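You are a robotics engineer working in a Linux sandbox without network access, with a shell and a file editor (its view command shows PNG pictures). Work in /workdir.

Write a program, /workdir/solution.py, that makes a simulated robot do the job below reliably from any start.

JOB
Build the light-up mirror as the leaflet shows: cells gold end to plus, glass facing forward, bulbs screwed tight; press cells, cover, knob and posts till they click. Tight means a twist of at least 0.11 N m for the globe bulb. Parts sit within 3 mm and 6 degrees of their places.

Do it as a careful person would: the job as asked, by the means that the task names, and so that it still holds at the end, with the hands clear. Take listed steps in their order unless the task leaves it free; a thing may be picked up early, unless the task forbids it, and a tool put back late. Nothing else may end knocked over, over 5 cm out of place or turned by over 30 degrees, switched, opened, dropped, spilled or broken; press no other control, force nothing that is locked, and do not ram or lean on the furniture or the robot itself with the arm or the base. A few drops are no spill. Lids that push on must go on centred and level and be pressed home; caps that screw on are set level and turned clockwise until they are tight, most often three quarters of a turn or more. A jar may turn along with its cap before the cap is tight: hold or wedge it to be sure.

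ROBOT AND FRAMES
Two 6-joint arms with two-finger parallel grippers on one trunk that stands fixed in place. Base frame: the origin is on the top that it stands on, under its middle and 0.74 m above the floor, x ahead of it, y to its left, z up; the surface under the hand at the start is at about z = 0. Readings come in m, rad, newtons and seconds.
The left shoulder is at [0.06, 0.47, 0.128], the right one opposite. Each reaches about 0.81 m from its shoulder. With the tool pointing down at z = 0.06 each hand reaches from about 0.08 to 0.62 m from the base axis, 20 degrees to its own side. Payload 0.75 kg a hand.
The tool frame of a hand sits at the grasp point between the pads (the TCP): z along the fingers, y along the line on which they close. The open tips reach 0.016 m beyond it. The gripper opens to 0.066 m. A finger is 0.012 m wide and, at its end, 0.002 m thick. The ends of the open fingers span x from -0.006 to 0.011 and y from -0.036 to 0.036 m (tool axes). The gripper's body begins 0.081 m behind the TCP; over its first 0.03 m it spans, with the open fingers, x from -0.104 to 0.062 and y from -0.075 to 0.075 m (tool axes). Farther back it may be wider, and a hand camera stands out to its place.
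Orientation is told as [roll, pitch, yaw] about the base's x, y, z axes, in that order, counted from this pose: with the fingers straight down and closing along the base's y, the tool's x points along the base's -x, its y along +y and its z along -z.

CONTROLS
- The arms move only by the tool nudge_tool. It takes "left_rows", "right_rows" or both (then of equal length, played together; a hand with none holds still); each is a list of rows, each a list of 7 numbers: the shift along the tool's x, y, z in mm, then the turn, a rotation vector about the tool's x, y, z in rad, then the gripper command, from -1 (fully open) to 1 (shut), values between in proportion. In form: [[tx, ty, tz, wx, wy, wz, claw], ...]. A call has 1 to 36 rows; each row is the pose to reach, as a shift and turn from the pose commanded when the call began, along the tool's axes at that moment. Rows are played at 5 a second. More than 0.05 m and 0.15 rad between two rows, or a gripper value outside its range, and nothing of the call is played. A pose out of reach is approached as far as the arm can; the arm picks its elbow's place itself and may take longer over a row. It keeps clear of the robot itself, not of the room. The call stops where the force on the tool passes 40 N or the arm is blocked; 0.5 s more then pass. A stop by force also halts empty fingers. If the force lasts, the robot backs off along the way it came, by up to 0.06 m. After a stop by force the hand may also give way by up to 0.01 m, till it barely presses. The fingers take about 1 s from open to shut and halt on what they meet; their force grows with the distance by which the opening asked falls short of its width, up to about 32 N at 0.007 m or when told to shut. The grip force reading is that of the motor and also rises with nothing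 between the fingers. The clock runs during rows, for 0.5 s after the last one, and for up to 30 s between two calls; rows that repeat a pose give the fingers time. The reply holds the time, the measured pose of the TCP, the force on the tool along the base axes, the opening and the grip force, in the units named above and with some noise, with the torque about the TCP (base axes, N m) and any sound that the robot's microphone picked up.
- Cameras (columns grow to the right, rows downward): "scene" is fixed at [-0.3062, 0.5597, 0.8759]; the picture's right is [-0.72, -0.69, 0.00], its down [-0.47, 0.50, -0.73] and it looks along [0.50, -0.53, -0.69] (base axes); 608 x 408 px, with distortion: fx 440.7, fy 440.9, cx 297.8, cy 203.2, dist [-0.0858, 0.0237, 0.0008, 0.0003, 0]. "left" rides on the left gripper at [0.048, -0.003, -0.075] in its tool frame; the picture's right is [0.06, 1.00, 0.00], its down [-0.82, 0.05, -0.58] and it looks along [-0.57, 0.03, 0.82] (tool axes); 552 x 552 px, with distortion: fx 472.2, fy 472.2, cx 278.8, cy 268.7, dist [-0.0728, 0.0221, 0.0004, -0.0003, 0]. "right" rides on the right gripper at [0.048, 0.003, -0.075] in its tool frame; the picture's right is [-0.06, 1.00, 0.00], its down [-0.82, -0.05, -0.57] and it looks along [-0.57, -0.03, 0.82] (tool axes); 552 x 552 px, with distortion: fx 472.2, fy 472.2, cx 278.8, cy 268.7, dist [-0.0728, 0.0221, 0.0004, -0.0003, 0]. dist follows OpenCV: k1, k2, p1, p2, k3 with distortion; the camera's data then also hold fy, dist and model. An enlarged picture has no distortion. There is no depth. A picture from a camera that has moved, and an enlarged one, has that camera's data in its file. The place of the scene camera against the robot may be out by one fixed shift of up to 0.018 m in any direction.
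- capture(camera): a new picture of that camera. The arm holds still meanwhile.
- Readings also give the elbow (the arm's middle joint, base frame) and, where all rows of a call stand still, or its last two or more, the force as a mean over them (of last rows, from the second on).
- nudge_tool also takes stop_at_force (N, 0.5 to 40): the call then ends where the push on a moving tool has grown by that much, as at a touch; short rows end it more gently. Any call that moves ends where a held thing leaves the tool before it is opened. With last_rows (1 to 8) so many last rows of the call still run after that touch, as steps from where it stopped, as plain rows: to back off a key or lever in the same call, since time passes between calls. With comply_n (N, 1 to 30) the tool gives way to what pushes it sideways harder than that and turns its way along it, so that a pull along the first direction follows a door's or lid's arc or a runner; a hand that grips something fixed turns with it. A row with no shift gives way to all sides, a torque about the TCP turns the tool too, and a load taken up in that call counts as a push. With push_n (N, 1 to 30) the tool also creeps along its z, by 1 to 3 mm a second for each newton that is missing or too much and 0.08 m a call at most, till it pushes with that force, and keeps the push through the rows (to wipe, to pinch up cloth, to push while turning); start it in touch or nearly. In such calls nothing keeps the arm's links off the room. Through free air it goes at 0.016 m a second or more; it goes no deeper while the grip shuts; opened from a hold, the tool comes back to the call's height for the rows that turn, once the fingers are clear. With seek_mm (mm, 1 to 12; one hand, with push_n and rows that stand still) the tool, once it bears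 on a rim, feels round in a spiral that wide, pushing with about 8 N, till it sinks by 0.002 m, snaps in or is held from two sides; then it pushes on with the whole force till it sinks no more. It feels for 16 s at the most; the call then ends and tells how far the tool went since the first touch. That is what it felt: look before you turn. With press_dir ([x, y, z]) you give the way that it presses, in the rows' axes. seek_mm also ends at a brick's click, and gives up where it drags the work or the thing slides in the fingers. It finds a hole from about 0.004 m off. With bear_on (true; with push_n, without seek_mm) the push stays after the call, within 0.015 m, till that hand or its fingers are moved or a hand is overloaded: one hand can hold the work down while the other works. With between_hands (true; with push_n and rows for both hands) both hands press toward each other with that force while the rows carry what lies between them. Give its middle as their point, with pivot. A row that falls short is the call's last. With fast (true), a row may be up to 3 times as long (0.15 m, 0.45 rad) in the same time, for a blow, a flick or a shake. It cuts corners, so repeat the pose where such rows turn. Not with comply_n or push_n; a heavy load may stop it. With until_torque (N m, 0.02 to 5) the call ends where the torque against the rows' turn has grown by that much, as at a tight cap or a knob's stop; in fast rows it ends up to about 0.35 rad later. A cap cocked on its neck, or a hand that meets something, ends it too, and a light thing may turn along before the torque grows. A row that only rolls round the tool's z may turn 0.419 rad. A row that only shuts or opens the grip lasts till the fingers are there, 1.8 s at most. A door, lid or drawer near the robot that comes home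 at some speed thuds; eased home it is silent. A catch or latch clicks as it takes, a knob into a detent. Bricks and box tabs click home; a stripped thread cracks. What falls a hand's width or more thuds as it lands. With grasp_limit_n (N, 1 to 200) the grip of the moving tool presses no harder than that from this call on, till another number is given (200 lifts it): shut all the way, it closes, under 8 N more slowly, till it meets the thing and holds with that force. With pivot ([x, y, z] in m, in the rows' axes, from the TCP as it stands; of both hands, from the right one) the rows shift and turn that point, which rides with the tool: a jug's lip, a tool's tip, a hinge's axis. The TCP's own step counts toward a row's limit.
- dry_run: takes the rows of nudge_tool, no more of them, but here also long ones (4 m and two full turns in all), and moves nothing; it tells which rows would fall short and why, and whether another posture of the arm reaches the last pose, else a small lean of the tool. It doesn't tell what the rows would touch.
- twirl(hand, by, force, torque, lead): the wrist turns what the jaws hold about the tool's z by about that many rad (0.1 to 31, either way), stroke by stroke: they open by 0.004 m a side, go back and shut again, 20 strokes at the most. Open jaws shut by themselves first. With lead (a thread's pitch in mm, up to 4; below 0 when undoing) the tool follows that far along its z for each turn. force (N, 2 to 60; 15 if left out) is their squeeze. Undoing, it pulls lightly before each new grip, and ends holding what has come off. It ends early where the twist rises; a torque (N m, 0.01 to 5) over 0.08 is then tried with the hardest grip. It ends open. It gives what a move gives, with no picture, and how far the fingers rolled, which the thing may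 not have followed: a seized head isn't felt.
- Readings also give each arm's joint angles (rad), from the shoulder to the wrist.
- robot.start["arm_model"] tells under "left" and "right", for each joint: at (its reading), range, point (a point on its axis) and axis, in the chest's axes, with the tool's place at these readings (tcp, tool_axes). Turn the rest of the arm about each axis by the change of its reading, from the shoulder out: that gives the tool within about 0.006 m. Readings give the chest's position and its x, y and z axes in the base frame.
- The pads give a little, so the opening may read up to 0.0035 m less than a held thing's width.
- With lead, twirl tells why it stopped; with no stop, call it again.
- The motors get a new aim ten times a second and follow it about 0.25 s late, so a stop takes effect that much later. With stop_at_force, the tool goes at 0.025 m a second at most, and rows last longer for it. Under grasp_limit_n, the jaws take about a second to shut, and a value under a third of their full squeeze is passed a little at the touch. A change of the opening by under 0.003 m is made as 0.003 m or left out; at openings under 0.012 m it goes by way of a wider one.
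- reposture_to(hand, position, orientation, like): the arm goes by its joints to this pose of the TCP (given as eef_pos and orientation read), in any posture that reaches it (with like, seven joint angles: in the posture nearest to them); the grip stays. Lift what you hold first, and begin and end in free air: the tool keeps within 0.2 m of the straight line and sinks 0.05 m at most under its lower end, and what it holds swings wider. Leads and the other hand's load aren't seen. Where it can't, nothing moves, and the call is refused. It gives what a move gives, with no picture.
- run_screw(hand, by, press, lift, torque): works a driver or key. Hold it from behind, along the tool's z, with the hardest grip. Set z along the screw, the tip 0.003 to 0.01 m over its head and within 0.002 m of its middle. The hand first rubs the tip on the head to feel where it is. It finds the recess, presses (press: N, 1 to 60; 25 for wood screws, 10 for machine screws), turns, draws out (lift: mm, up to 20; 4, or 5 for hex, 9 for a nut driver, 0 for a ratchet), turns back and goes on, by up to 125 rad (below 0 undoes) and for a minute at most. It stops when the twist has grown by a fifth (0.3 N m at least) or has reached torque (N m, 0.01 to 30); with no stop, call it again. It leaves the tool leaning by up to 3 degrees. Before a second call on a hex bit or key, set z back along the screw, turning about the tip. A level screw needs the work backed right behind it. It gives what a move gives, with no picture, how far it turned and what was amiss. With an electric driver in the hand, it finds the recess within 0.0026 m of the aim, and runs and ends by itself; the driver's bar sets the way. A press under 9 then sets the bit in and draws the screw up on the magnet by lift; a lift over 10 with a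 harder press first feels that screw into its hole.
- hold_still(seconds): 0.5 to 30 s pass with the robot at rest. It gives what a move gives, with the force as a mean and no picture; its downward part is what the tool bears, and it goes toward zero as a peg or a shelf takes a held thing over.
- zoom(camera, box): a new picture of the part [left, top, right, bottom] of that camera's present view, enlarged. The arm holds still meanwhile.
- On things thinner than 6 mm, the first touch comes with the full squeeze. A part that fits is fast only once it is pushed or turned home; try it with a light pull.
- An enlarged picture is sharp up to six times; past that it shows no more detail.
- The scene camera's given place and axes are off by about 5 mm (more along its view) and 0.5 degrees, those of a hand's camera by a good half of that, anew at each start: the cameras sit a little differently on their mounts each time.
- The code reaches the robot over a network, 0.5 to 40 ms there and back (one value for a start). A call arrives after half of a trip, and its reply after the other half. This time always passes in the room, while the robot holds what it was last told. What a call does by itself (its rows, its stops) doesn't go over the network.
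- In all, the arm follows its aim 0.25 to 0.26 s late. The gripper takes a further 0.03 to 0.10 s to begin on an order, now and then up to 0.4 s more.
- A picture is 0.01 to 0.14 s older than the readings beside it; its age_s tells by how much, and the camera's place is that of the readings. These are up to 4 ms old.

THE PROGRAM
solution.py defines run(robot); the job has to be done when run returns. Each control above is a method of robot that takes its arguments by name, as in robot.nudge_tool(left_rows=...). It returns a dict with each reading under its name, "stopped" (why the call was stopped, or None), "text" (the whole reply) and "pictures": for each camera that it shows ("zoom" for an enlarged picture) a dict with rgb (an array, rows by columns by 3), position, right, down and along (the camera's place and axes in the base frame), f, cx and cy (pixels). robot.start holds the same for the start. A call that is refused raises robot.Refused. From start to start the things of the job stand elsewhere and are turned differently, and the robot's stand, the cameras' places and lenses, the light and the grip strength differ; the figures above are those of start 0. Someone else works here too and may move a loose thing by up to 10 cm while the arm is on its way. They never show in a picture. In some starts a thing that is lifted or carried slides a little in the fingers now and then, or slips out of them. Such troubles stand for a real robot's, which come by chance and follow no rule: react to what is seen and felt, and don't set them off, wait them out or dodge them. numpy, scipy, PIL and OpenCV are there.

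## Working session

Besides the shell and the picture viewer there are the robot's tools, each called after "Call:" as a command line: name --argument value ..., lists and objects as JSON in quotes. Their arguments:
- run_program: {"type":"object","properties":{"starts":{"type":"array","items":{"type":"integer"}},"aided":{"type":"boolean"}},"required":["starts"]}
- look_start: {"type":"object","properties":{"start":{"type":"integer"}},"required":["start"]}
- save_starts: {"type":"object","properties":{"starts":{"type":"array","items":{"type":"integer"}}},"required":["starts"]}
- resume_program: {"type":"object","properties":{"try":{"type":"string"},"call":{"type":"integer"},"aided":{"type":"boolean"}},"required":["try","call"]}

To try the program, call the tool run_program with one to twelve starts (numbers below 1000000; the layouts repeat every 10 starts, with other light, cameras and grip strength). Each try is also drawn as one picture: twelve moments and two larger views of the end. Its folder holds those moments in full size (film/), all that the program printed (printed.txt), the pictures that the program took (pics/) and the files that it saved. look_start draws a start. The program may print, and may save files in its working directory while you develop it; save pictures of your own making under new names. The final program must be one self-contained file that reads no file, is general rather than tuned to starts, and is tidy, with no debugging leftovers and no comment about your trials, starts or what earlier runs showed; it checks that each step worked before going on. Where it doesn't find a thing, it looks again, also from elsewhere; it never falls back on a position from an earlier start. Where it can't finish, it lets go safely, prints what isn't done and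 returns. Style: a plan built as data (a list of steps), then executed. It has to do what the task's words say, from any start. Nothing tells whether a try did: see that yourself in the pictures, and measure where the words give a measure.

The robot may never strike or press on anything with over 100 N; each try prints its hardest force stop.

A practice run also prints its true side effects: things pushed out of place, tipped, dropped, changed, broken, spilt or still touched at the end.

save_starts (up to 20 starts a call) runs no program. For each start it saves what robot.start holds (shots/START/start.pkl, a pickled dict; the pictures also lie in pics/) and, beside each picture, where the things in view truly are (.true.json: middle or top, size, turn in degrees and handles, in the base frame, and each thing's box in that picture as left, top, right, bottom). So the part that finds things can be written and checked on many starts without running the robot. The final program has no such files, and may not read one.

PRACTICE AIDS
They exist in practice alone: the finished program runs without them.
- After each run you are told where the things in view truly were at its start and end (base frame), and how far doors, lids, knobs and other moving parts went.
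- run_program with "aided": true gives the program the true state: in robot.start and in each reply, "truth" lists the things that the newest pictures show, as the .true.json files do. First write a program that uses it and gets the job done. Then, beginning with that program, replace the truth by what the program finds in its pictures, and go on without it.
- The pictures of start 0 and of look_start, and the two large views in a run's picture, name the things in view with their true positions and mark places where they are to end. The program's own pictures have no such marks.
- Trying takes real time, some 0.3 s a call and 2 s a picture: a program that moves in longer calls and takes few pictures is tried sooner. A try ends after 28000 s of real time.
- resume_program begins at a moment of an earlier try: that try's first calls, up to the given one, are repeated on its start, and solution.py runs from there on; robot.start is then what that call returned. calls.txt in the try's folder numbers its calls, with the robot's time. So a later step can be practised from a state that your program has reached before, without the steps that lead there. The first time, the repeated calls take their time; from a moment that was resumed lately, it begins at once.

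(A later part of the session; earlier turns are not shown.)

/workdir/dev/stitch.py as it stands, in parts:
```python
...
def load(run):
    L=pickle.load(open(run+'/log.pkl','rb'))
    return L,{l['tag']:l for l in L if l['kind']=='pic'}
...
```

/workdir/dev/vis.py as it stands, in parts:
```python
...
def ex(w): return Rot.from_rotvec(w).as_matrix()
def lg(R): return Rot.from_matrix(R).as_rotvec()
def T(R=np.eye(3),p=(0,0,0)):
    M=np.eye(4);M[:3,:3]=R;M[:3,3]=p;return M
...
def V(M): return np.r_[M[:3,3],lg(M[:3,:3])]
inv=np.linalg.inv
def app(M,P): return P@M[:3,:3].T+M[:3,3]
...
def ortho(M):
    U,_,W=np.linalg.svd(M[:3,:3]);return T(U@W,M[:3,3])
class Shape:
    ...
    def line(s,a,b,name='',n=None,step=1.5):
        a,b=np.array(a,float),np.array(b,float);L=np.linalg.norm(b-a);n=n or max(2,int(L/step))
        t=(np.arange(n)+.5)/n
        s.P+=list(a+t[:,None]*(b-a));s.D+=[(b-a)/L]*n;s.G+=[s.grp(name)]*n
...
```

```bash
cd /workdir; cat > dev/kin.py <<'EOF'
from vis import *
R0=np.diag([-1.,1,-1])
def rpy(o): return Rot.from_euler('xyz',o).as_matrix()@R0
IDX=[0,1,3,4,5,6]
class Kin:
    def __init__(s,m,chest=(0,0,127.9)):
        s.at=np.array(m['at'])[IDX];s.pt=np.array(m['point'])[IDX]*1000+chest;s.ax=np.array(m['axis'])[IDX];s.ax/=np.linalg.norm(s.ax,axis=1)[:,None]
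        s.rng=np.array(m['range'])[IDX];s.tcp=ortho(T(np.array(m['tool_axes']).T,np.array(m['tcp'])*1000+chest))
    def chain(s,q):
        M=np.eye(4);pts=[];axs=[]
        for p,a,d in zip(s.pt,s.ax,q-s.at):
            pts.append(app(M,p));axs.append(M[:3,:3]@a);R=ex(a*d);M=M@T(R,p-R@p)
        return M@s.tcp,np.array(pts),np.array(axs)
    def fk(s,q): return s.chain(q)[0]
    def jac(s,q):
        M,p,a=s.chain(q);return np.vstack([np.cross(a,M[:3,3]-p).T,a.T])
    def ik(s,G,q):
        q=q.copy()
        for _ in range(30):
            M=s.fk(q);e=np.r_[G[:3,3]-M[:3,3],lg(G[:3,:3]@M[:3,:3].T)]
            if np.abs(e*[1,1,1,200,200,200]).max()<1e-3: break
            d=np.linalg.solve(s.jac(q),e);q+=d*min(1,0.4/np.abs(d).max())
        return q
def readpose(r,sd): return T(rpy(r[sd+'_orientation']),np.array(r[sd+'_eef_pos'])*1000)
EOF
cat > dev/kin2.py <<'EOF'
import sys;sys.path.insert(0,'dev')
from kin import *;import pickle
np.set_printoptions(precision=2,suppress=True,linewidth=170)
D=pickle.load(open('dev/kin1.pkl','rb'))
for s in D:
  print(D[s]['start']['chest position'],D[s]['model']['right']['point'][1],D[s]['model']['left']['point'][1])
  for sd in ('right','left'):
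    K=Kin(D[s]['model'][sd]);R=[r for r in D[s]['rows'] if r['side']==sd and r['tag']=='big']
    fk=np.array([V(inv(K.fk(r['q'][IDX]))@readpose(r['reply'],sd)) for r in R])*[1,1,1,57.3,57.3,57.3]
    mo=np.array([V(inv(readpose(r['reply'],sd))@r['cam']) for r in R])*[1,1,1,57.3,57.3,57.3]
    e=np.array([V(inv(r['cam'])@T(p=(176,0,0))@inv(r['M'])) for r in R])*[1,1,1,57.3,57.3,57.3]
    print(s,sd,len(R),'fk',fk.mean(0),fk.std(0));print('   mount',mo.mean(0),mo.std(0));print('   err',e.mean(0),e.std(0))
EOF
python3 dev/kin2.py
```

```text
[0.0001, -0.0002, 0.1279] [0.06, -0.47, 0.0] [0.06, 0.47, 0.0]
0 right 25 fk [ 0.05  0.06 -0.07  0.    0.   -0.01] [0.29 0.3  0.37 0.06 0.05 0.06]
   mount [ 47.04   2.63 -74.17 -26.9  -28.52  90.22] [0.53 0.46 0.24 0.05 0.05 0.04]
   err [ 0.82 -3.3   1.49  0.82  0.7   0.69] [2.77 2.42 3.02 1.42 1.52 1.23]
0 left 26 fk [-0.   -0.08 -0.21 -0.01 -0.    0.01] [0.24 0.24 0.24 0.06 0.05 0.07]
   mount [ 47.55  -2.49 -75.75 -28.09 -26.48  83.64] [0.37 0.26 0.24 0.05 0.04 0.04]
   err [ 0.9   2.29  2.29 -0.65 -2.29  0.5 ] [3.17 1.54 2.43 1.44 0.96 0.56]
[0.0001, 0.0, 0.128] [0.06, -0.47, 0.0] [0.06, 0.47, 0.0]
1 right 22 fk [-0.02 -0.09  0.01 -0.    0.01  0.01] [0.21 0.24 0.34 0.04 0.07 0.07]
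   mount [ 47.55   3.28 -74.32 -26.85 -28.59  90.22] [0.39 0.41 0.17 0.07 0.03 0.05]
   err [ 2.92  3.63 -4.72 -0.04 -2.35 -0.4 ] [6.78 4.42 3.76 1.93 1.12 1.13]
1 left 22 fk [ 0.05 -0.01 -0.26 -0.   -0.01  0.01] [0.23 0.23 0.23 0.05 0.05 0.05]
   mount [ 47.93  -3.   -75.49 -28.08 -26.41  83.66] [0.3  0.4  0.18 0.06 0.03 0.04]
   err [25.93  1.83  2.43  1.14 -2.21  6.48] [10.4  19.85  9.2   1.65  1.63  0.78]
[-0.0002, 0.0, 0.1281] [0.06, -0.47, 0.0] [0.06, 0.47, 0.0]
2 right 22 fk [ 0.03  0.05 -0.02 -0.01 -0.02 -0.01] [0.28 0.25 0.36 0.07 0.04 0.07]
   mount [ 47.68   2.38 -74.39 -26.85 -28.52  90.27] [0.47 0.28 0.19 0.04 0.04 0.04]
   err [-4.69 -1.2  -2.91 -2.13  3.82 -2.19] [6.41 3.7  1.79 2.19 1.56 0.78]
2 left 26 fk [-0.04 -0.02 -0.18 -0.02  0.01  0.  ] [0.26 0.28 0.29 0.07 0.05 0.06]
   mount [ 47.3   -2.63 -75.54 -28.1  -26.44  83.67] [0.34 0.41 0.2  0.06 0.04 0.04]
   err [ 1.74 -3.7  -4.05 -0.05 -0.32 -1.97] [5.57 4.66 1.8  1.15 0.89 0.46]
```

```bash
cd /workdir; cat > dev/kin3.py <<'EOF'
import sys;sys.path.insert(0,'dev')
from kin import *;import pickle
from scipy.optimize import least_squares
np.set_printoptions(precision=2,suppress=True,linewidth=170)
D=pickle.load(open('dev/kin1.pkl','rb'))
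def grav(K,q):
    M,p,a=K.chain(q)
    coms=[(p[1]+p[2])/2,(p[2]+p[4])/2,p[4],M[:3,3]-M[:3,2]*110];ms=[0.8,0.6,0.3,0.7];first=[1,2,3,5]
    return np.array([sum(m*9.81e-3*np.cross(c-p[j],[0,0,-1])@a[j] for c,m,f in zip(coms,ms,first) if f>=j) for j in range(6)])
for s,sd in ((0,'right'),(0,'left'),(2,'right'),(2,'left'),(1,'left')):
    K=Kin(D[s]['model'][sd]);R=[r for r in D[s]['rows'] if r['side']==sd and r['tag']=='big']
    Q=np.array([r['q'][IDX] for r in R]);TG=np.array([grav(K,q) for q in Q]);F=[K.fk(q) for q in Q]
    TF=np.array([K.jac(q).T@np.r_[np.array(r['reply'][sd+'_ft_force'])/1000,r['reply'][sd+'_wrist_torque']] for q,r in zip(Q,R)])
    for name in ('off','off+g','off+g+gain','off+g+tf','off+g+geo'):
        def res(x,full=False):
            out=[];Pl=T(ex([0,0,x[2]]),(176+x[0],x[1],0))
            for r,q,tg,f,tf in zip(R,Q,TG,F,TF):
                dq=x[9:15].copy()
                if '+g' in name: dq+=x[15:21]*tg
                if 'gain' in name: dq+=x[21:27]*(q-Q.mean(0))
                if 'tf' in name: dq+=x[21:27]*np.tanh(tf/np.array([.3,.3,.3,.1,.1,.05]))
                K2=K
                if 'geo' in name:
                    import copy;K2=copy.copy(K);K2.pt=K.pt+x[27:45].reshape(6,3)*100;K2.ax=K.ax+x[45:63].reshape(6,3);K2.ax/=np.linalg.norm(K2.ax,axis=1)[:,None]
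                cam=K2.fk(q+dq)@inv(f)@r['cam']@X(x[3:9])
                e=V(inv(inv(cam)@Pl)@r['M'])
                out.append(e if full else np.linalg.cholesky(inv(inv(r['H'])+np.diag([.2**2]*3+[.001**2]*3))).T@e)
            if full: return np.array(out)
            return np.r_[np.concatenate(out),x[:2]/20,x[3:6]/3,x[6:9]/0.01,x[9:]/0.05]
        o=least_squares(res,np.zeros(63 if 'geo' in name else 27),loss='soft_l1',max_nfev=8,x_scale='jac');e=res(o.x,True)*[1,1,1,57.3,57.3,57.3];x=o.x
        print(s,sd,name.ljust(11),'res',1.48*np.median(np.abs(e),0),'pl',x[:3]*[1,1,57.3],'m',x[3:9]*[1,1,1,57.3,57.3,57.3],'\n      off',x[9:15]*57.3,'g',x[15:21]*57.3,x[21:27]*57.3) if name in('off+g','off+g+tf') else print(s,sd,name.ljust(11),'res',1.48*np.median(np.abs(e),0))
EOF
time python3 dev/kin3.py
```

```text
0 right off         res [1.78 0.68 1.3  1.45 1.   0.37]
0 right off+g       res [1.23 1.51 1.64 0.86 0.87 0.4 ] pl [-5.22  3.9  -0.33] m [-0.34  1.24  0.94  0.19  0.27  0.75] 
      off [ 0.05  0.17  0.   -0.97  0.36  0.12] g [ 0.    0.03 -0.   -1.28 -0.95 -0.  ] [0. 0. 0. 0. 0. 0.]
0 right off+g+gain  res [0.48 1.16 1.65 0.92 0.82 0.45]
0 right off+g+tf    res [1.2  1.14 1.73 1.01 0.94 0.38] pl [-5.23  4.08 -0.37] m [-0.43  1.08  0.38  0.16  0.22  0.72] 
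      off [ 0.05  0.14  0.03 -0.94  0.41  0.15] g [-0.    0.02  0.   -1.38 -0.77 -0.  ] [-0.01 -0.04  0.1   0.02  0.04  0.04]
0 right off+g+geo   res [0.43 0.62 0.45 0.2  0.35 0.14]
0 left off         res [2.63 2.   2.69 2.11 1.28 0.33]
0 left off+g       res [2.51 1.47 2.34 1.29 1.04 0.31] pl [ 1.28  9.42 -0.25] m [ 0.77  0.69 -3.33 -0.38 -0.54  0.32] 
      off [ 0.01 -0.21 -0.06  0.78 -0.14 -1.13] g [-0.    0.03 -0.02 -0.66 -0.9  -0.  ] [0. 0. 0. 0. 0. 0.]
0 left off+g+gain  res [2.19 2.25 2.01 1.89 1.26 0.24]
0 left off+g+tf    res [1.59 1.52 1.83 1.27 1.14 0.23] pl [ 1.69  8.81 -0.53] m [ 1.27  0.5  -3.67 -0.31 -0.6   0.35] 
      off [-0.04 -0.18 -0.03  0.73 -0.17 -1.34] g [ 0.    0.03 -0.01 -0.46 -0.18  0.01] [-0.02 -0.05  0.06 -0.02  0.07  0.11]
0 left off+g+geo   res [0.7  1.8  1.67 1.4  0.64 0.09]
2 right off         res [3.44 2.94 2.99 0.78 4.42 0.39]
2 right off+g       res [3.56 2.35 2.79 0.56 4.31 0.34] pl [ 5.42  1.79 -1.4 ] m [ 0.39  0.99 -3.43 -0.49  0.43 -0.21] 
      off [-0.2  -0.26  0.12  0.74  0.42 -2.12] g [-0.   -0.04  0.03 -2.49 -1.05 -0.  ] [0. 0. 0. 0. 0. 0.]
2 right off+g+gain  res [3.11 2.19 2.87 0.64 4.53 0.58]
2 right off+g+tf    res [2.94 2.73 2.22 0.6  3.49 0.29] pl [ 4.1   2.41 -1.44] m [-0.65  1.81 -3.48 -0.89  0.37 -0.29] 
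      off [-0.33 -0.25  0.22  1.05  0.62 -2.2 ] g [-0.   -0.03  0.06 -2.57 -1.84 -0.02] [-0.07 -0.09 -0.04  0.41  0.06 -0.14]
2 right off+g+geo   res [1.32 2.44 1.1  0.37 1.91 0.34]
2 left off         res [0.95 0.62 1.11 1.07 1.04 0.16]
2 left off+g       res [0.75 0.69 0.82 0.35 0.72 0.09] pl [-3.79 -1.48  0.05] m [ 2.65  2.46 -2.35 -0.26  0.18 -0.89] 
      off [-0.26  0.05  0.16 -0.09  1.18  0.47] g [-0.   -0.03  0.02 -1.06 -1.24  0.05] [0. 0. 0. 0. 0. 0.]
2 left off+g+gain  res [0.95 0.79 0.88 0.92 1.08 0.14]
2 left off+g+tf    res [0.85 0.54 0.75 1.22 1.27 0.28] pl [-2.21 -4.79 -0.8 ] m [ 2.17  1.7  -1.71 -0.23  0.18 -0.45] 
      off [-0.26 -0.05  0.1  -0.16  0.5   0.29] g [ 0.   -0.02  0.02 -1.07 -0.42  0.05] [-0.05  0.03 -0.07  0.09  0.08  0.1 ]
2 left off+g+geo   res [1.22 0.56 1.17 0.88 0.78 0.09]
1 left off         res [7.03 4.48 4.63 2.05 2.21 2.54]
1 left off+g       res [7.47 4.79 4.09 1.93 2.61 2.55] pl [-32.83 -10.38   4.01] m [-0.02 -0.46  0.2   0.07 -0.03  0.96] 
      off [-0.37  0.11  0.06 -0.11  0.09 -0.59] g [0.   0.02 0.02 0.3  0.25 0.01] [0. 0. 0. 0. 0. 0.]
1 left off+g+gain  res [7.72 5.05 4.36 1.63 2.67 2.97]
1 left off+g+tf    res [7.19 4.84 4.31 1.92 2.59 2.79] pl [-33.08 -10.35   3.78] m [-0.08 -0.44  0.18  0.07 -0.05  1.06] 
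      off [-0.37  0.1   0.06 -0.11  0.08 -0.57] g [0.   0.02 0.01 0.79 0.19 0.01] [ 0.02  0.04 -0.01 -0.02 -0.    0.07]
1 left off+g+geo   res [2.55 3.8  3.54 1.67 1.84 2.05]
real	0m54.823s
user	0m56.598s
sys	0m0.077s
```

```bash
cd /workdir; cat > dev/kin4.py <<'EOF'
import sys;sys.path.insert(0,'dev')
from kin import *;import pickle
np.set_printoptions(precision=2,suppress=True,linewidth=170)
D=pickle.load(open('dev/kin1.pkl','rb'))
def grav(K,q):
    M,p,a=K.chain(q)
    coms=[(p[1]+p[2])/2,(p[2]+p[4])/2,p[4],M[:3,3]-M[:3,2]*110];ms=[0.8,0.6,0.3,0.7];first=[1,2,3,5]
    return np.array([sum(m*9.81e-3*np.cross(c-p[j],[0,0,-1])@a[j] for c,m,f in zip(coms,ms,first) if f>=j) for j in range(6)])
W=1800;im=np.full((4*230,W,3),255,np.uint8)
for row,(s,sd) in enumerate(((0,'right'),(0,'left'),(2,'right'),(2,'left'))):
    K=Kin(D[s]['model'][sd]);R=[r for r in D[s]['rows'] if r['side']==sd]
    Q=np.array([r['q'][IDX] for r in R]);TG=np.array([grav(K,q) for q in Q])
    dq=np.array([K.ik(T(p=(176,0,0))@inv(r['M'])@inv(r['cam'])@K.fk(q),q)-q for r,q in zip(R,Q)])*57.3
    for j in range(6):
        x=TG[:,j] if j in(1,2,3,4) else Q[:,j]
        x0,y0=j*300,row*230;cv2.rectangle(im,(x0,y0),(x0+299,y0+229),(0,0,0));cv2.line(im,(x0,y0+115),(x0+299,y0+115),(200,200,200))
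        sc=18 if j>2 else 60
        for a,b,r in zip(x,dq[:,j],R): cv2.circle(im,(int(x0+10+280*(a-x.min())/np.ptp(x)),int(y0+115-b*sc)),2,(255,0,0) if r['tag']=='big' else (0,0,255),-1)
        cv2.putText(im,f'{s}{sd} j{j+1} x:{x.min():.2f}..{x.max():.2f} y+-{115/sc:.1f}',(x0+3,y0+14),0,0.45,(0,0,0))
cv2.imwrite('m1.png',im)
EOF
time python3 dev/kin4.py
```

```text
real	0m1.250s
user	0m1.336s
sys	0m0.060s
```

View /workdir/m1.png

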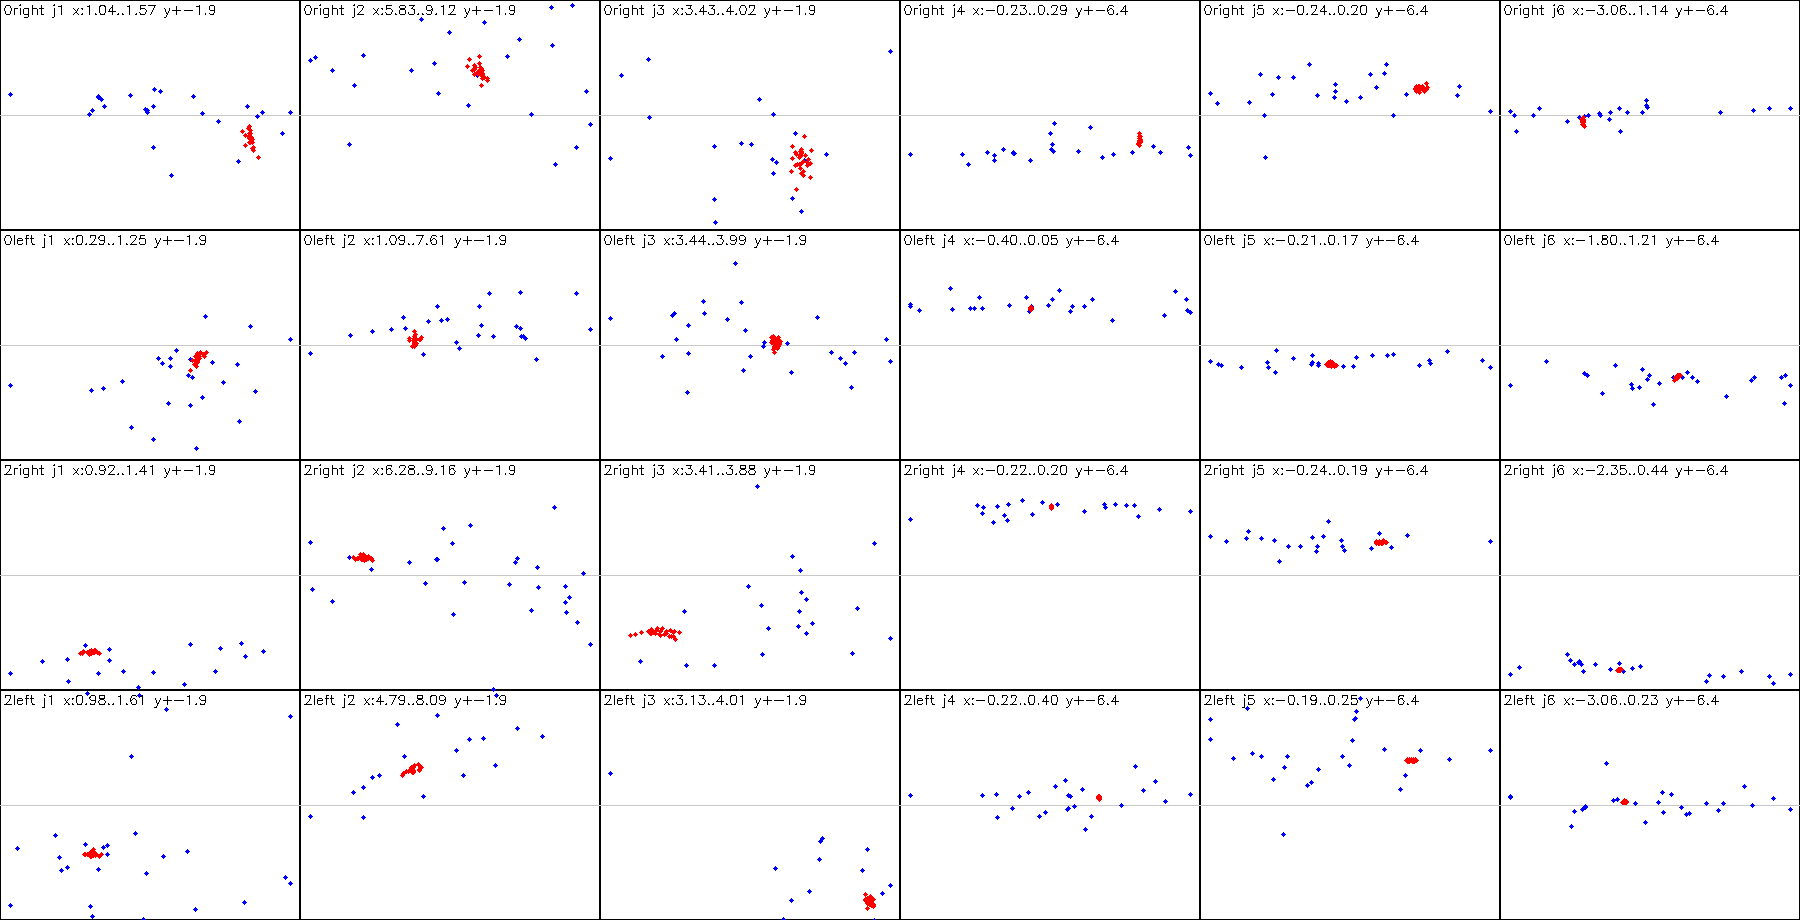

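```bash
cd /workdir; cat > dev/kin3.py <<'EOF'
import sys;sys.path.insert(0,'dev')
from kin import *;import pickle,copy
np.set_printoptions(precision=2,suppress=True,linewidth=170)
D=pickle.load(open('dev/kin1.pkl','rb'))
def grav(K,q):
    M,p,a=K.chain(q)
    coms=[(p[1]+p[2])/2,(p[2]+p[4])/2,p[4],M[:3,3]-M[:3,2]*110];ms=[0.8,0.6,0.3,0.7];first=[1,2,3,5]
    return np.array([sum(m*9.81e-3*np.cross(c-p[j],[0,0,-1])@a[j] for c,m,f in zip(coms,ms,first) if f>=j) for j in range(6)])
for s,sd in ((0,'right'),(0,'left'),(2,'right'),(2,'left')):
    K=Kin(D[s]['model'][sd]);R=[r for r in D[s]['rows'] if r['side']==sd and r['tag']=='big']
    Q=np.array([r['q'][IDX] for r in R]);TG=np.array([grav(K,q) for q in Q]);F=[K.fk(q) for q in Q]
    TF=np.array([K.jac(q).T@np.r_[np.array(r['reply'][sd+'_ft_force'])/1000,r['reply'][sd+'_wrist_torque']] for q,r in zip(Q,R)])
    Lw=[np.linalg.cholesky(inv(inv(r['H'])+np.diag([.2**2]*3+[.001**2]*3))).T for r in R]
    for name in sys.argv[1:]:
        def res(x,full=False):
            out=[];Pl=T(ex([0,0,x[2]]),(176+x[0],x[1],0))
            for r,q,tg,f,tf,lw in zip(R,Q,TG,F,TF,Lw):
                dq=x[9:15].copy()
                if '+G' in name: dq+=x[15:21]*(tg-TG.mean(0))
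                if 'gain' in name: dq+=x[21:27]*(q-Q.mean(0))
                if 'tf' in name: dq+=x[21:27]*np.tanh(tf/np.array([.3,.3,.3,.1,.1,.05]))
                if 'tl' in name: dq+=x[21:27]*tf
                if 'sg' in name: dq+=x[21:27]*np.tanh(tg/0.03)
                B=X(x[27:33]) if 'base' in name else np.eye(4)
                cam=B@K.fk(q+dq)@inv(f)@r['cam']@X(x[3:9])
                e=V(inv(inv(cam)@Pl)@r['M'])
                out.append(e if full else lw@e)
            if full: return np.array(out)
            return np.r_[np.concatenate(out),x[:2]/5,x[2]/0.02,x[3:6]/3,x[6:9]/0.01,x[9:27]/0.05,x[27:30]/3,x[30:]/0.02]
        x=np.zeros(33)
        for it in range(4):
            r=res(x);J=np.array([(res(x+1e-5*d)-r)/1e-5 for d in np.eye(len(x))]).T
            w=np.ones(len(r)) if it<2 else 1/(1+(r/4)**2)
            x-=np.linalg.solve(J.T@(J*w[:,None]),J.T@(w*r))
        e=res(x,True)*[1,1,1,57.3,57.3,57.3]
        print(s,sd,name.ljust(9),'res',1.48*np.median(np.abs(e),0),'pl',x[:3]*[1,1,57.3],'m',x[3:9]*[1,1,1,57.3,57.3,57.3],'\n      off',x[9:15]*57.3,'g',x[15:21]*57.3,x[21:27]*57.3,x[27:]*[1,1,1,57.3,57.3,57.3] if 'base' in name else '')
EOF
time python3 dev/kin3.py off off+G off+G+tf off+G+gain off+G+base
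```

```text
0 right off       res [0.27 0.49 0.39 0.11 0.2  0.1 ] pl [-1.39 -1.42 -0.51] m [ 1.1  -1.98  2.1  -0.39 -0.06  0.27] 
      off [ 0.32  0.58 -0.7  -2.27  1.8   0.43] g [0. 0. 0. 0. 0. 0.] [0. 0. 0. 0. 0. 0.] 
0 right off+G     res [0.25 0.47 0.54 0.14 0.22 0.09] pl [-1.34 -1.35 -0.49] m [ 1.08 -1.99  1.88 -0.44 -0.04  0.3 ] 
      off [ 0.32  0.58 -0.62 -2.3   1.75  0.4 ] g [ 0.   -0.03 -0.7  -0.11  0.42  0.05] [0. 0. 0. 0. 0. 0.] 
0 right off+G+tf  res [0.19 0.54 0.52 0.13 0.19 0.08] pl [-1.35 -1.33 -0.5 ] m [ 1.11 -1.97  1.87 -0.43 -0.03  0.29] 
      off [ 0.33  0.59 -0.65 -2.3   1.76  0.43] g [ 0.   -0.04 -0.73 -0.13  0.51  0.05] [ 0.    0.03 -0.02 -0.01  0.02 -0.01] 
0 right off+G+gain res [0.24 0.48 0.51 0.13 0.18 0.1 ] pl [-1.32 -1.2  -0.49] m [ 1.24 -1.55  1.06 -0.44 -0.08  0.27] 
      off [ 0.32  0.6  -0.5  -2.3   1.61  0.43] g [ 0.   -0.02 -0.75 -0.62  1.18  0.03] [-0.18 -0.02  0.08 -0.26  0.46 -0.01] 
0 right off+G+base res [0.18 0.46 0.45 0.11 0.19 0.09] pl [-0.66 -0.71 -0.25] m [ 1.06 -1.67  1.26 -0.46 -0.03  0.28] 
      off [ 0.22  0.82 -0.65 -2.27  1.79  0.45] g [ 0.   -0.03 -0.67 -0.23  0.21  0.05] [0. 0. 0. 0. 0. 0.] [ 0.24  0.26  0.67  0.25 -0.18  0.37]
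0 left off       res [0.4  0.56 0.59 0.26 0.46 0.04] pl [ 0.94 -1.3  -0.3 ] m [ 1.04  1.25  1.67  0.24 -0.09 -0.03] 
      off [-0.18  0.08 -0.21  1.87 -1.05 -1.87] g [0. 0. 0. 0. 0. 0.] [0. 0. 0. 0. 0. 0.] 
0 left off+G     res [0.37 0.58 0.5  0.24 0.39 0.04] pl [ 0.98 -1.06 -0.34] m [ 1.01  1.61  0.45  0.17 -0.08 -0.  ] 
      off [-0.16  0.22 -0.14  1.88 -1.13 -1.92] g [ 0.   -0.02 -0.19 -0.31 -0.26 -0.02] [0. 0. 0. 0. 0. 0.] 
0 left off+G+tf  res [0.34 0.62 0.55 0.22 0.38 0.08] pl [ 0.91 -0.88 -0.33] m [ 1.    1.59  0.4   0.17 -0.06 -0.03] 
      off [-0.17  0.2  -0.11  1.89 -1.12 -1.95] g [ 0.   -0.02 -0.18 -0.27 -0.28 -0.02] [ 0.01 -0.    0.    0.   -0.01  0.05] 
0 left off+G+gain res [0.36 0.61 0.51 0.23 0.33 0.06] pl [ 1.04 -1.41 -0.32] m [ 0.88  1.65  0.46  0.2  -0.07  0.01] 
      off [-0.15  0.28 -0.21  1.9  -1.14 -1.89] g [ 0.   -0.04 -0.14  0.13 -0.23 -0.  ] [-0.06  0.06 -0.02  0.22  0.01  0.08] 
0 left off+G+base res [0.4  0.61 0.67 0.27 0.31 0.06] pl [ 0.61 -0.47 -0.23] m [ 0.67  1.66  0.87  0.2  -0.02  0.03] 
      off [-0.08  0.05 -0.19  1.84 -1.11 -2.04] g [ 0.   -0.01 -0.15 -0.39 -0.19 -0.03] [0. 0. 0. 0. 0. 0.] [-0.22  0.17  0.27  0.05  0.46  0.3 ]
2 right off       res [0.46 0.4  0.62 0.22 0.63 0.12] pl [-1.11  2.35 -0.54] m [-2.36  2.08  2.42 -0.42  0.08 -0.25] 
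      off [-1.22 -0.3  -0.42  3.06  1.95 -4.12] g [0. 0. 0. 0. 0. 0.] [0. 0. 0. 0. 0. 0.] 
2 right off+G     res [0.45 0.37 0.55 0.22 0.55 0.11] pl [-0.99  2.76 -0.53] m [-2.34  2.54  1.43 -0.5   0.1  -0.27] 
      off [-1.18 -0.15 -0.44  3.02  1.86 -4.07] g [ 0.   -0.02  0.22 -0.35 -0.79 -0.07] [0. 0. 0. 0. 0. 0.] 
2 right off+G+tf  res [0.33 0.38 0.44 0.23 0.5  0.11] pl [-0.95  3.21 -0.56] m [-2.59  2.88  1.23 -0.47  0.13 -0.2 ] 
      off [-1.19 -0.12 -0.45  3.07  1.8  -4.11] g [ 0.   -0.05  0.34 -0.67 -0.99 -0.07] [-0.01  0.06  0.01  0.02 -0.01  0.01] 
2 right off+G+gain res [0.45 0.32 0.55 0.25 0.55 0.15] pl [-1.01  2.47 -0.5 ] m [-2.3   1.86  2.92 -0.48  0.07 -0.26] 
      off [-1.23 -0.14 -0.79  3.03  2.22 -4.16] g [ 0.    0.09  0.12  2.79 -0.86 -0.03] [ 0.24 -0.24  0.22  1.73 -0.14  0.08] 
2 right off+G+base res [0.21 0.17 0.18 0.08 0.13 0.06] pl [-0.7   1.66 -0.27] m [-2.25  3.16  2.65 -0.23  0.01 -0.14] 
      off [-1.02 -0.17 -0.43  2.74  1.88 -4.25] g [ 0.    0.    0.13 -0.22 -0.43  0.01] [0. 0. 0. 0. 0. 0.] [ 0.25 -0.59  3.66  0.41  0.75  0.  ]
2 left off       res [0.36 0.42 0.77 0.29 0.65 0.1 ] pl [-1.94  0.77  0.66] m [ 1.24  2.15 -2.99 -0.18 -0.07 -0.1 ] 
      off [-0.61 -0.04  0.11 -0.09  1.5   1.56] g [0. 0. 0. 0. 0. 0.] [0. 0. 0. 0. 0. 0.] 
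2 left off+G     res [0.29 0.36 0.58 0.24 0.62 0.09] pl [-1.88  0.77  0.64] m [ 1.17  2.47 -3.87 -0.23 -0.04 -0.11] 
      off [-0.62  0.04  0.2  -0.12  1.39  1.52] g [ 0.   -0.01 -0.21 -0.36 -0.05  0.05] [0. 0. 0. 0. 0. 0.] 
2 left off+G+tf  res [0.31 0.37 0.63 0.24 0.62 0.08] pl [-1.84  0.6   0.64] m [ 1.18  2.57 -4.07 -0.24 -0.05 -0.12] 
      off [-0.61  0.07  0.2  -0.13  1.37  1.53] g [ 0.   -0.02 -0.19 -0.47 -0.15  0.05] [-0.01 -0.    0.02  0.   -0.01  0.04] 
2 left off+G+gain res [0.27 0.38 0.61 0.22 0.63 0.09] pl [-2.02  1.44  0.62] m [ 1.24  2.25 -3.41 -0.22 -0.03 -0.14] 
      off [-0.62 -0.09  0.29 -0.11  1.44  1.45] g [ 0.    0.07 -0.32 -0.11 -0.08  0.04] [ 0.16 -0.29  0.04  0.13 -0.06  0.05] 
2 left off+G+base res [0.37 0.36 0.62 0.29 0.32 0.09] pl [-0.89 -0.04  0.28] m [ 1.18  2.52 -2.9  -0.15 -0.02 -0.11] 
      off [-0.63 -0.32  0.35 -0.17  1.33  1.44] g [ 0.   -0.01 -0.25 -0.2   0.06  0.01] [0. 0. 0. 0. 0. 0.] [ 0.32  0.02  0.29  0.14  0.47 -0.28]
real	0m18.637s
user	0m18.719s
sys	0m0.079s
```

```bash
cd /workdir
cat > dev/fr1.py <<'EOF'
import sys;sys.path.insert(0,'dev')
from kin import *;import pickle
np.set_printoptions(precision=1,suppress=True,linewidth=170)
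L=pickle.load(open('dev/r005_2/log.pkl','rb'));sd='right'
K=Kin(L[0]['reply']['arm_model'][sd]);G=[l for l in L if l['kind']=='go' and l['side']==sd]
for l in G[28:33+54]:
    r=l['reply'];q=np.array(r[sd+'_joint angles'])[IDX];C=l['cmd'].copy();C[:3,3]*=1000
    if l is G[28]: q0=q;qc0=K.ik(C,q);p0=np.array(r[sd+'_eef_pos'])*1000;c0=C[:3,3].copy()
    tf=K.jac(q).T@np.r_[np.array(r[sd+'_ft_force'])/1000,r[sd+'_wrist_torque']]
    print(C[:3,3]-c0,np.array(r[sd+'_eef_pos'])*1000-p0,(K.ik(C,q)-qc0)*1000,(q-q0)*1000,np.round(tf,2).tolist())
EOF
python3 dev/fr1.py | sed 's/  */ /g' | awk 'NR<=6 || NR%1==0' | cut -c1-170
```

```text
[0. 0. 0.] [0. 0. 0.] [0. 0. 0. 0. 0. 0.] [0. 0. 0. 0. 0. 0.] [-0.08, 0.17, -3.64, 0.09, -2.45, 0.02]
[0. 0. 0.] [-0.1 -0.1 0.1] [-0. -0. 0. 0. -0. 0.] [ 0. 0. 1. 0. -2. 0.] [-0.4, 0.34, -3.28, -0.07, -2.29, -0.0]
[0. 0. 0.] [-0.1 -0.2 0.2] [-0. -0. 0. 0. -0. 0.] [ 0. 0. 1. 0. -2. 0.] [0.08, 0.25, -2.97, 0.09, -2.04, 0.02]
[0. 0. 0.] [-0.1 -0.2 0.3] [-0. -0. 0. 0. -0. 0.] [ 0. 0. 1. 0. -2. 0.] [0.16, 0.27, -3.08, 0.15, -2.12, 0.01]
[0. 0. 0.] [-0.1 -0.3 0.4] [-0. -0. 0. 0. -0. 0.] [ 0. -1. 1. 0. -2. 0.] [-0.36, 0.61, -2.69, -0.08, -2.01, -0.01]
[2. 0. 0.] [ 0. -0.3 0.5] [-4.3 1.9 -2.9 -0.7 0.8 -4.3] [-2. -1. 1. 0. -2. 0.] [0.24, 0.98, -0.99, 0.13, -0.95, 0.02]
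[4. 0. 0.] [1.9 1. 2.8] [-8.5 3.8 -5.8 -1.4 1.6 -8.6] [-3. -1. -6. 0. 0. 0.] [0.19, 1.17, 1.37, 0.06, 0.37, 0.01]
[6. 0. 0.] [3.7 2.5 4.9] [-12.8 5.8 -8.8 -2.2 2.4 -12.8] [ -5. -1. -13. 0. 2. -2.] [0.19, 0.84, 2.82, -0.02, 1.48, -0.02]
[8. 0. 0.] [5.7 4.1 7.7] [-17. 7.8 -11.8 -2.9 3.2 -17.1] [ -7. -1. -23. 0. 7. -4.] [0.34, 0.34, 3.15, 0.06, 1.9, 0.0]
[6. 0. 0.] [5.7 4.2 7.6] [-12.8 5.8 -8.8 -2.2 2.4 -12.8] [ -7. -1. -23. 0. 7. -4.] [-0.14, -0.66, 0.36, -0.06, 0.54, 0.02]
[4. 0. 0.] [5. 2.4 6. ] [-8.5 3.8 -5.8 -1.4 1.6 -8.6] [ -7. -1. -18. 0. 5. -4.] [-0.09, -0.9, -2.51, -0.08, -1.22, -0.03]
[2. 0. 0.] [4.3 1.5 4.6] [-4.3 1.9 -2.9 -0.7 0.8 -4.3] [ -7. -1. -13. 0. 4. -4.] [-0.2, -0.17, -2.28, -0.11, -1.35, -0.02]
[0. 0. 0.] [ 2.7 -0.6 1.3] [-0. -0. 0. -0. 0. 0.] [-7. -1. 0. 0. -3. -4.] [-0.07, -0.03, -3.03, -0.04, -1.93, -0.02]
[-2. 0. 0.] [ 0.9 -2.1 -0.9] [ 4.3 -1.9 2.8 0.7 -0.8 4.3] [-5. -1. 8. 0. -7. -4.] [-0.3, 0.11, -3.44, -0.2, -2.29, -0.06]
[-4. 0. 0.] [-1.2 -3.4 -1.4] [ 8.6 -3.7 5.6 1.4 -1.5 8.6] [ -2. -7. 17. 0. -10. 0.] [0.03, 0.13, -3.73, -0.01, -2.48, -0.03]
[-6. 0. 0.] [-2.5 -5. -1.4] [12.9 -5.5 8.3 2.2 -2.2 12.9] [ -2. -14. 29. 0. -14. 0.] [-0.37, -0.27, -3.89, -0.16, -2.43, -0.04]
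[-8. 0. 0.] [-3.9 -5.6 -1. ] [17.2 -7.3 11. 2.9 -2.9 17.2] [ 2. -17. 33. 0. -16. 3.] [-0.28, 0.18, -3.85, -0.1, -2.57, -0.04]
[-10. 0. 0.] [-5.3 -7.6 -0.6] [21.5 -9. 13.6 3.6 -3.6 21.5] [ 2. -24. 45. 0. -19. 3.] [-0.08, 0.16, -3.78, -0.07, -2.5, -0.03]
[-8. 0. 0.] [-5.2 -7.4 -0.4] [17.2 -7.3 11. 2.9 -2.9 17.2] [ 2. -24. 45. 0. -21. 3.] [-0.17, 1.93, 1.4, -0.12, 0.0, -0.02]
[-6. 0. 0.] [-4.5 -6.1 1. ] [12.9 -5.5 8.3 2.2 -2.2 12.9] [ 2. -26. 40. 0. -17. 3.] [0.14, 1.89, 2.45, -0.0, 0.74, -0.05]
[-4. 0. 0.] [-3.4 -4. 4.1] [ 8.6 -3.7 5.6 1.4 -1.5 8.6] [ 2. -26. 29. 0. -12. 3.] [0.33, 1.31, 2.83, 0.06, 1.25, -0.02]
[-2. 0. 0.] [-2.2 -1.8 6. ] [ 4.3 -1.9 2.8 0.7 -0.8 4.3] [ 2. -26. 21. 0. -12. 3.] [0.75, 0.73, 3.11, 0.23, 1.72, -0.01]
[0. 0. 0.] [-1. -1.4 6.6] [-0. -0. 0. 0. -0. 0.] [ 0. -24. 17. 0. -10. 3.] [0.38, 0.78, 3.43, 0.09, 1.91, -0.01]
[0. 2. 0.] [-0.3 0.1 7.8] [ 1.2 6.8 -10.4 0.2 3.6 1. ] [ 0. -21. 8. 0. -7. 3.] [0.29, 0.52, 3.25, 0.13, 1.88, 0.03]
[0. 4. 0.] [-1.3 1.7 7.6] [ 2.3 13.7 -20.8 0.4 7.2 2. ] [ 4. -19. 5. 0. -5. 5.] [-0.16, 0.81, 3.47, -0.14, 1.92, -0.06]
[0. 6. 0.] [-3.3 2.3 7.7] [ 3.5 20.6 -31.3 0.6 10.9 3. ] [ 9. -19. 5. 0. -3. 10.] [-0.27, 0.93, 3.09, -0.09, 1.6, 0.03]
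[0. 8. 0.] [-4.7 3.7 8.8] [ 4.6 27.5 -42. 0.7 14.7 3.9] [ 12. -19. 0. 0. 0. 14.] [-0.08, 0.85, 3.31, -0.04, 1.84, -0.02]
[0. 6. 0.] [-4.7 3.7 8.9] [ 3.5 20.6 -31.3 0.6 10.9 3. ] [ 12. -19. 0. 0. 0. 14.] [0.24, -0.04, 1.76, 0.08, 1.24, -0.03]
[0. 4. 0.] [-2.6 2.9 8.7] [ 2.3 13.7 -20.8 0.4 7.2 2. ] [ 7. -17. 0. 0. 0. 12.] [0.03, -0.55, 0.29, 0.01, 0.63, 0.02]
[0. 2. 0.] [-0.9 2.2 8.5] [ 1.2 6.8 -10.4 0.2 3.6 1. ] [ 4. -17. 0. 0. -2. 7.] [-0.0, -0.99, -0.51, 0.0, 0.18, 0.02]
[0. 0. 0.] [1.1 1.5 8.7] [-0. -0. 0. 0. -0. 0.] [ -2. -17. 1. 0. -5. 1.] [0.14, -0.98, -1.3, 0.02, -0.33, -0.01]
[ 0. -2. 0.] [2.9 0.2 7.8] [-1.2 -6.8 10.3 -0.2 -3.5 -1. ] [ -5. -17. 3. 0. -7. -4.] [0.42, -1.28, -1.51, 0.16, -0.32, 0.0]
[ 0. -4. 0.] [ 4.5 -1.2 7.2] [ -2.4 -13.5 20.4 -0.4 -7. -2. ] [-10. -17. 5. 0. -7. -7.] [0.18, -1.49, -1.84, 0.0, -0.46, -0.04]
[ 0. -6. 0.] [ 5.3 -3.3 5.3] [ -3.6 -20.3 30.5 -0.6 -10.4 -3.1] [-16. -17. 12. 0. -10. -13.] [-0.02, -1.18, -1.81, -0.04, -0.57, 0.0]
[ 0. -8. 0.] [ 6.5 -5.2 4.5] [ -4.8 -27. 40.5 -0.8 -13.8 -4.1] [-19. -19. 15. 0. -12. -16.] [-0.18, -0.83, -1.97, -0.11, -0.83, 0.0]
[ 0. -10. 0.] [ 7.8 -6.9 3.4] [ -6. -33.6 50.4 -1. -17.1 -5.2] [-23. -19. 19. 0. -14. -21.] [0.22, -0.91, -2.11, 0.04, -0.9, 0.0]
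[ 0. -8. 0.] [ 7.8 -6.9 3.4] [ -4.8 -27. 40.5 -0.8 -13.8 -4.1] [-23. -19. 19. 0. -14. -21.] [-0.52, 0.23, 0.09, -0.31, -0.05, -0.06]
[ 0. -6. 0.] [ 6. -6. 3.5] [ -3.6 -20.3 30.5 -0.6 -10.4 -3.1] [-19. -19. 19. 0. -14. -20.] [-0.26, 1.07, 1.25, -0.2, 0.27, -0.05]
[ 0. -4. 0.] [ 4.5 -4.9 3.5] [ -2.4 -13.5 20.4 -0.4 -7. -2. ] [-16. -17. 19. 0. -14. -14.] [-0.44, 0.5, 0.79, -0.24, 0.14, -0.04]
[ 0. -2. 0.] [ 2.4 -4.1 3.8] [-1.2 -6.8 10.3 -0.2 -3.5 -1. ] [-10. -17. 17. 0. -12. -9.] [-0.39, 0.83, 2.31, -0.21, 1.06, -0.03]
[0. 0. 0.] [ 1.2 -3.1 4.4] [-0. -0. 0. -0. -0. 0.] [ -7. -17. 15. 0. -9. -6.] [-0.19, 1.32, 2.82, -0.14, 1.24, -0.03]
[0. 0. 2.] [ 1.6 -2.4 6.1] [-0. -0.8 -5.5 -0. 6.3 -0.3] [ -7. -17. 8. 0. -2. -6.] [-0.25, 0.79, 1.83, -0.1, 0.78, 0.01]
[0. 0. 4.] [ 1.3 -2.8 6.2] [ -0. -1.6 -11. -0. 12.6 -0.6] [ -7. -17. 8. 0. 2. -6.] [-0.04, 1.3, 2.17, -0.06, 0.78, -0.03]
[0. 0. 6.] [ 1. -3.3 6.3] [ -0. -2.4 -16.5 -0.1 18.9 -0.9] [ -7. -17. 8. 0. 7. -6.] [-0.01, 1.95, 1.46, -0.04, -0.01, 0.0]
[0. 0. 8.] [ 0.8 -3.9 7. ] [ -0. -3.1 -22.2 -0.1 25.2 -1.2] [ -7. -19. 5. 0. 14. -6.] [0.13, 2.11, 1.64, 0.05, 0.05, -0.0]
[0. 0. 6.] [ 1. -3.6 7.2] [ -0. -2.4 -16.5 -0.1 18.9 -0.9] [ -7. -19. 5. 0. 12. -6.] [0.22, 0.83, -0.33, 0.05, -0.4, -0.05]
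[0. 0. 4.] [ 1.1 -3. 7.6] [ -0. -1.6 -11. -0. 12.6 -0.6] [ -7. -19. 5. 0. 9. -6.] [-0.16, 0.59, 1.41, -0.09, 0.93, -0.01]
[0. 0. 2.] [ 1.8 -2. 7.7] [-0. -0.8 -5.5 -0. 6.3 -0.3] [ -7. -19. 5. 0. 4. -6.] [0.05, -0.07, 0.32, -0.02, 0.45, -0.03]
[0. 0. 0.] [ 2.5 -1.2 7.6] [-0. -0. 0. 0. -0. 0.] [ -7. -19. 5. 0. -2. -6.] [-0.43, -0.28, 0.23, -0.18, 0.47, 0.0]
[ 0. 0. -2.] [2.3 0.2 7.4] [ 0. 0.9 5.4 0. -6.3 0.3] [ -5. -19. 5. 0. -7. -4.] [-0.23, -0.83, 0.39, -0.12, 0.82, -0.03]
[ 0. 0. -4.] [2.5 0.5 5.8] [ 0. 1.8 10.7 0. -12.5 0.6] [ -5. -14. 5. 0. -10. -4.] [0.06, -1.08, 0.4, 0.03, 0.91, -0.0]
[ 0. 0. -6.] [1.9 1.7 3.5] [ 0. 2.7 16. 0. -18.7 0.9] [ -2. -8. 5. 0. -17. -2.] [-0.29, -1.3, -0.58, -0.12, 0.34, -0.01]
[ 0. 0. -8.] [2.1 2.5 2. ] [ 0. 3.7 21.2 0. -24.9 1.2] [ -2. -7. 7. 0. -24. -2.] [0.05, -1.88, -1.28, 0.06, 0.06, -0.01]
[ 0. 0. -10.] [2.2 2.3 0.1] [ 0. 4.8 26.4 0. -31.1 1.4] [ -2. -5. 10. 0. -30. -2.] [-0.11, -1.6, -1.17, -0.04, 0.01, -0.02]
[ 0. 0. -8.] [ 2.1 2.2 -0.1] [ 0. 3.7 21.2 0. -24.9 1.2] [ -2. -5. 10. 0. -30. -2.] [-0.39, -0.58, -0.55, -0.15, -0.32, 0.0]
[ 0. 0. -6.] [ 1.5 1.3 -0.4] [ 0. 2.7 16. 0. -18.7 0.9] [ -2. -5. 10. 0. -24. -2.] [-0.2, -0.64, -0.47, -0.07, -0.27, 0.01]
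[ 0. 0. -4.] [ 1.1 0.3 -0.2] [ 0. 1.8 10.7 0. -12.5 0.6] [ -2. -5. 10. 0. -19. -2.] [0.17, 0.36, 0.06, 0.06, -0.29, -0.0]
[ 0. 0. -2.] [ 0.5 -0.6 -0.2] [ 0. 0.9 5.4 0. -6.3 0.3] [ -2. -5. 10. 0. -14. -2.] [-0.24, 1.29, 0.65, -0.09, -0.28, 0.01]
[0. 0. 0.] [ 0.2 -1.5 -0.1] [-0. -0. 0. -0. -0. 0.] [ -3. -5. 10. 0. -10. -2.] [0.0, 1.39, 0.53, 0.0, -0.4, -0.01]
```

```bash
cd /workdir; cat > dev/lib1.py <<'EOF'
import numpy as np, cv2, pickle
from scipy.spatial.transform import Rotation as Rot
def ex(w): return Rot.from_rotvec(w).as_matrix()
def lg(R): return Rot.from_matrix(R).as_rotvec()
def T(R=np.eye(3),p=(0,0,0)):
    M=np.eye(4);M[:3,:3]=R;M[:3,3]=p;return M
def X(v): return T(ex(v[3:]),v[:3])
def V(M): return np.r_[M[:3,3],lg(M[:3,:3])]
inv=np.linalg.inv
def app(M,P): return P@M[:3,:3].T+M[:3,3]
def ortho(M):
    U,_,W=np.linalg.svd(M[:3,:3]);return T(U@W,M[:3,3])
EOF
sed -n '2,$p' dev/kin.py >> dev/lib1.py; cat >> dev/lib1.py <<'EOF'
def tool(p,yaw=0,pitch=0,roll=0):
    r=np.radians
    return T(Rot.from_euler('z',r(yaw)).as_matrix()@Rot.from_euler('xy',[r(roll),r(pitch)]).as_matrix()@R0,p)
LOG=[]
def slim(r): return {k:v for k,v in r.items() if k not in('pictures','text')}
class Arm:
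    def __init__(s,robot,side):
        s.r=robot;s.side=side;s.last=robot.start;s.K=Kin(robot.start['arm_model'][side]);s.cmd=s.read();s.claw=-1;s.q=s.K.at.copy()
    def read(s): return readpose(s.last,s.side)
    def play(s,poses,**kw):
        rows=[]
        for G in poses:
            D=inv(s.cmd)@G;rows.append([float(x) for x in (*V(D),s.claw)])
        s.last=s.r.nudge_tool(**{s.side+'_rows':rows},**kw)
        s.cmd=poses[-1].copy()
        if s.last['stopped'] or 'out of reach' in s.last['text']:
            print(s.last['stopped'],[k+str(v) for k,v in s.last.items() if 'reach' in k]);s.cmd=s.read()
        s.q=s.K.ik(s.read(),np.array(s.last[s.side+'_joint angles'])[IDX])
        LOG.append(dict(kind='go',side=s.side,cmd=s.cmd.copy(),q=s.q,qc=s.K.ik(s.cmd,s.q),reply=slim(s.last)))
        return s.last
    def go(s,G,step=30,rot=0.12,hold=1,**kw):
        v=V(inv(s.cmd)@G)
        n=int(max(1,np.ceil(max(np.linalg.norm(v[:3])/step,np.linalg.norm(v[3:])/rot))));n=min(n,36-hold)
        poses=[s.cmd@X(v*min(1,i/n)) for i in range(1,n+1+hold)];q=s.q
        for P in poses:
            q=s.K.ik(P,q)
            if (q<s.K.rng[:,0]+.03).any() or (q>s.K.rng[:,1]-.03).any(): print('LIMIT',G[:3,3],q.round(2));return None
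        return s.play(poses,**kw)
    def shot(s,tag,box=(0,0,552,552),cam=None):
        o=s.r.zoom(camera=cam or s.side,box=list(box))
        LOG.append(dict(kind='pic',tag=tag,side=s.side,cam=cam or s.side,cmd=s.cmd.copy(),q=s.q,reply=slim(s.last),truth=o.get('truth'),pic=list(o['pictures'].values())[0]))
        return o
def save(): pickle.dump(LOG,open('log.pkl','wb'))
EOF
cat dev/lib1.py > solution.py; cat >> solution.py <<'EOF'
def run(robot):
    LOG.append(dict(kind='start',reply=robot.start))
    for side,sg in (('right',1),('left',-1)):
        A=Arm(robot,side)
        G=A.cmd.copy();G[2,3]=280;A.go(G)
        A.go(tool([190,-100*sg,280],90*sg))
        base=tool([180,-30*sg,130],90*sg)
        A.go(base,hold=3);q0=A.K.ik(base,A.q)
        LOG.append(dict(kind='mark',tag='all'))
        for d in list(range(0,31,3))+list(range(27,-31,-3))+list(range(-27,1,3)):
            A.play([A.K.fk(q0+d/1000*np.array([1,1,-1,1,1,1]))])
        LOG.append(dict(kind='mark',tag='big'))
        for d in (20,0,-20,0,10,-10,30,-30,15,15,15,15,15,15,0):
            A.play([A.K.fk(q0+d/1000*np.array([1,1,-1,1,1,1]))]*2)
            if d==15: A.shot('rest')
        A.go(tool([190,-100*sg,280],90*sg))
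        A.go(tool([300,-400*sg,280],0))
    save()
EOF
```

```text
(no output)
```

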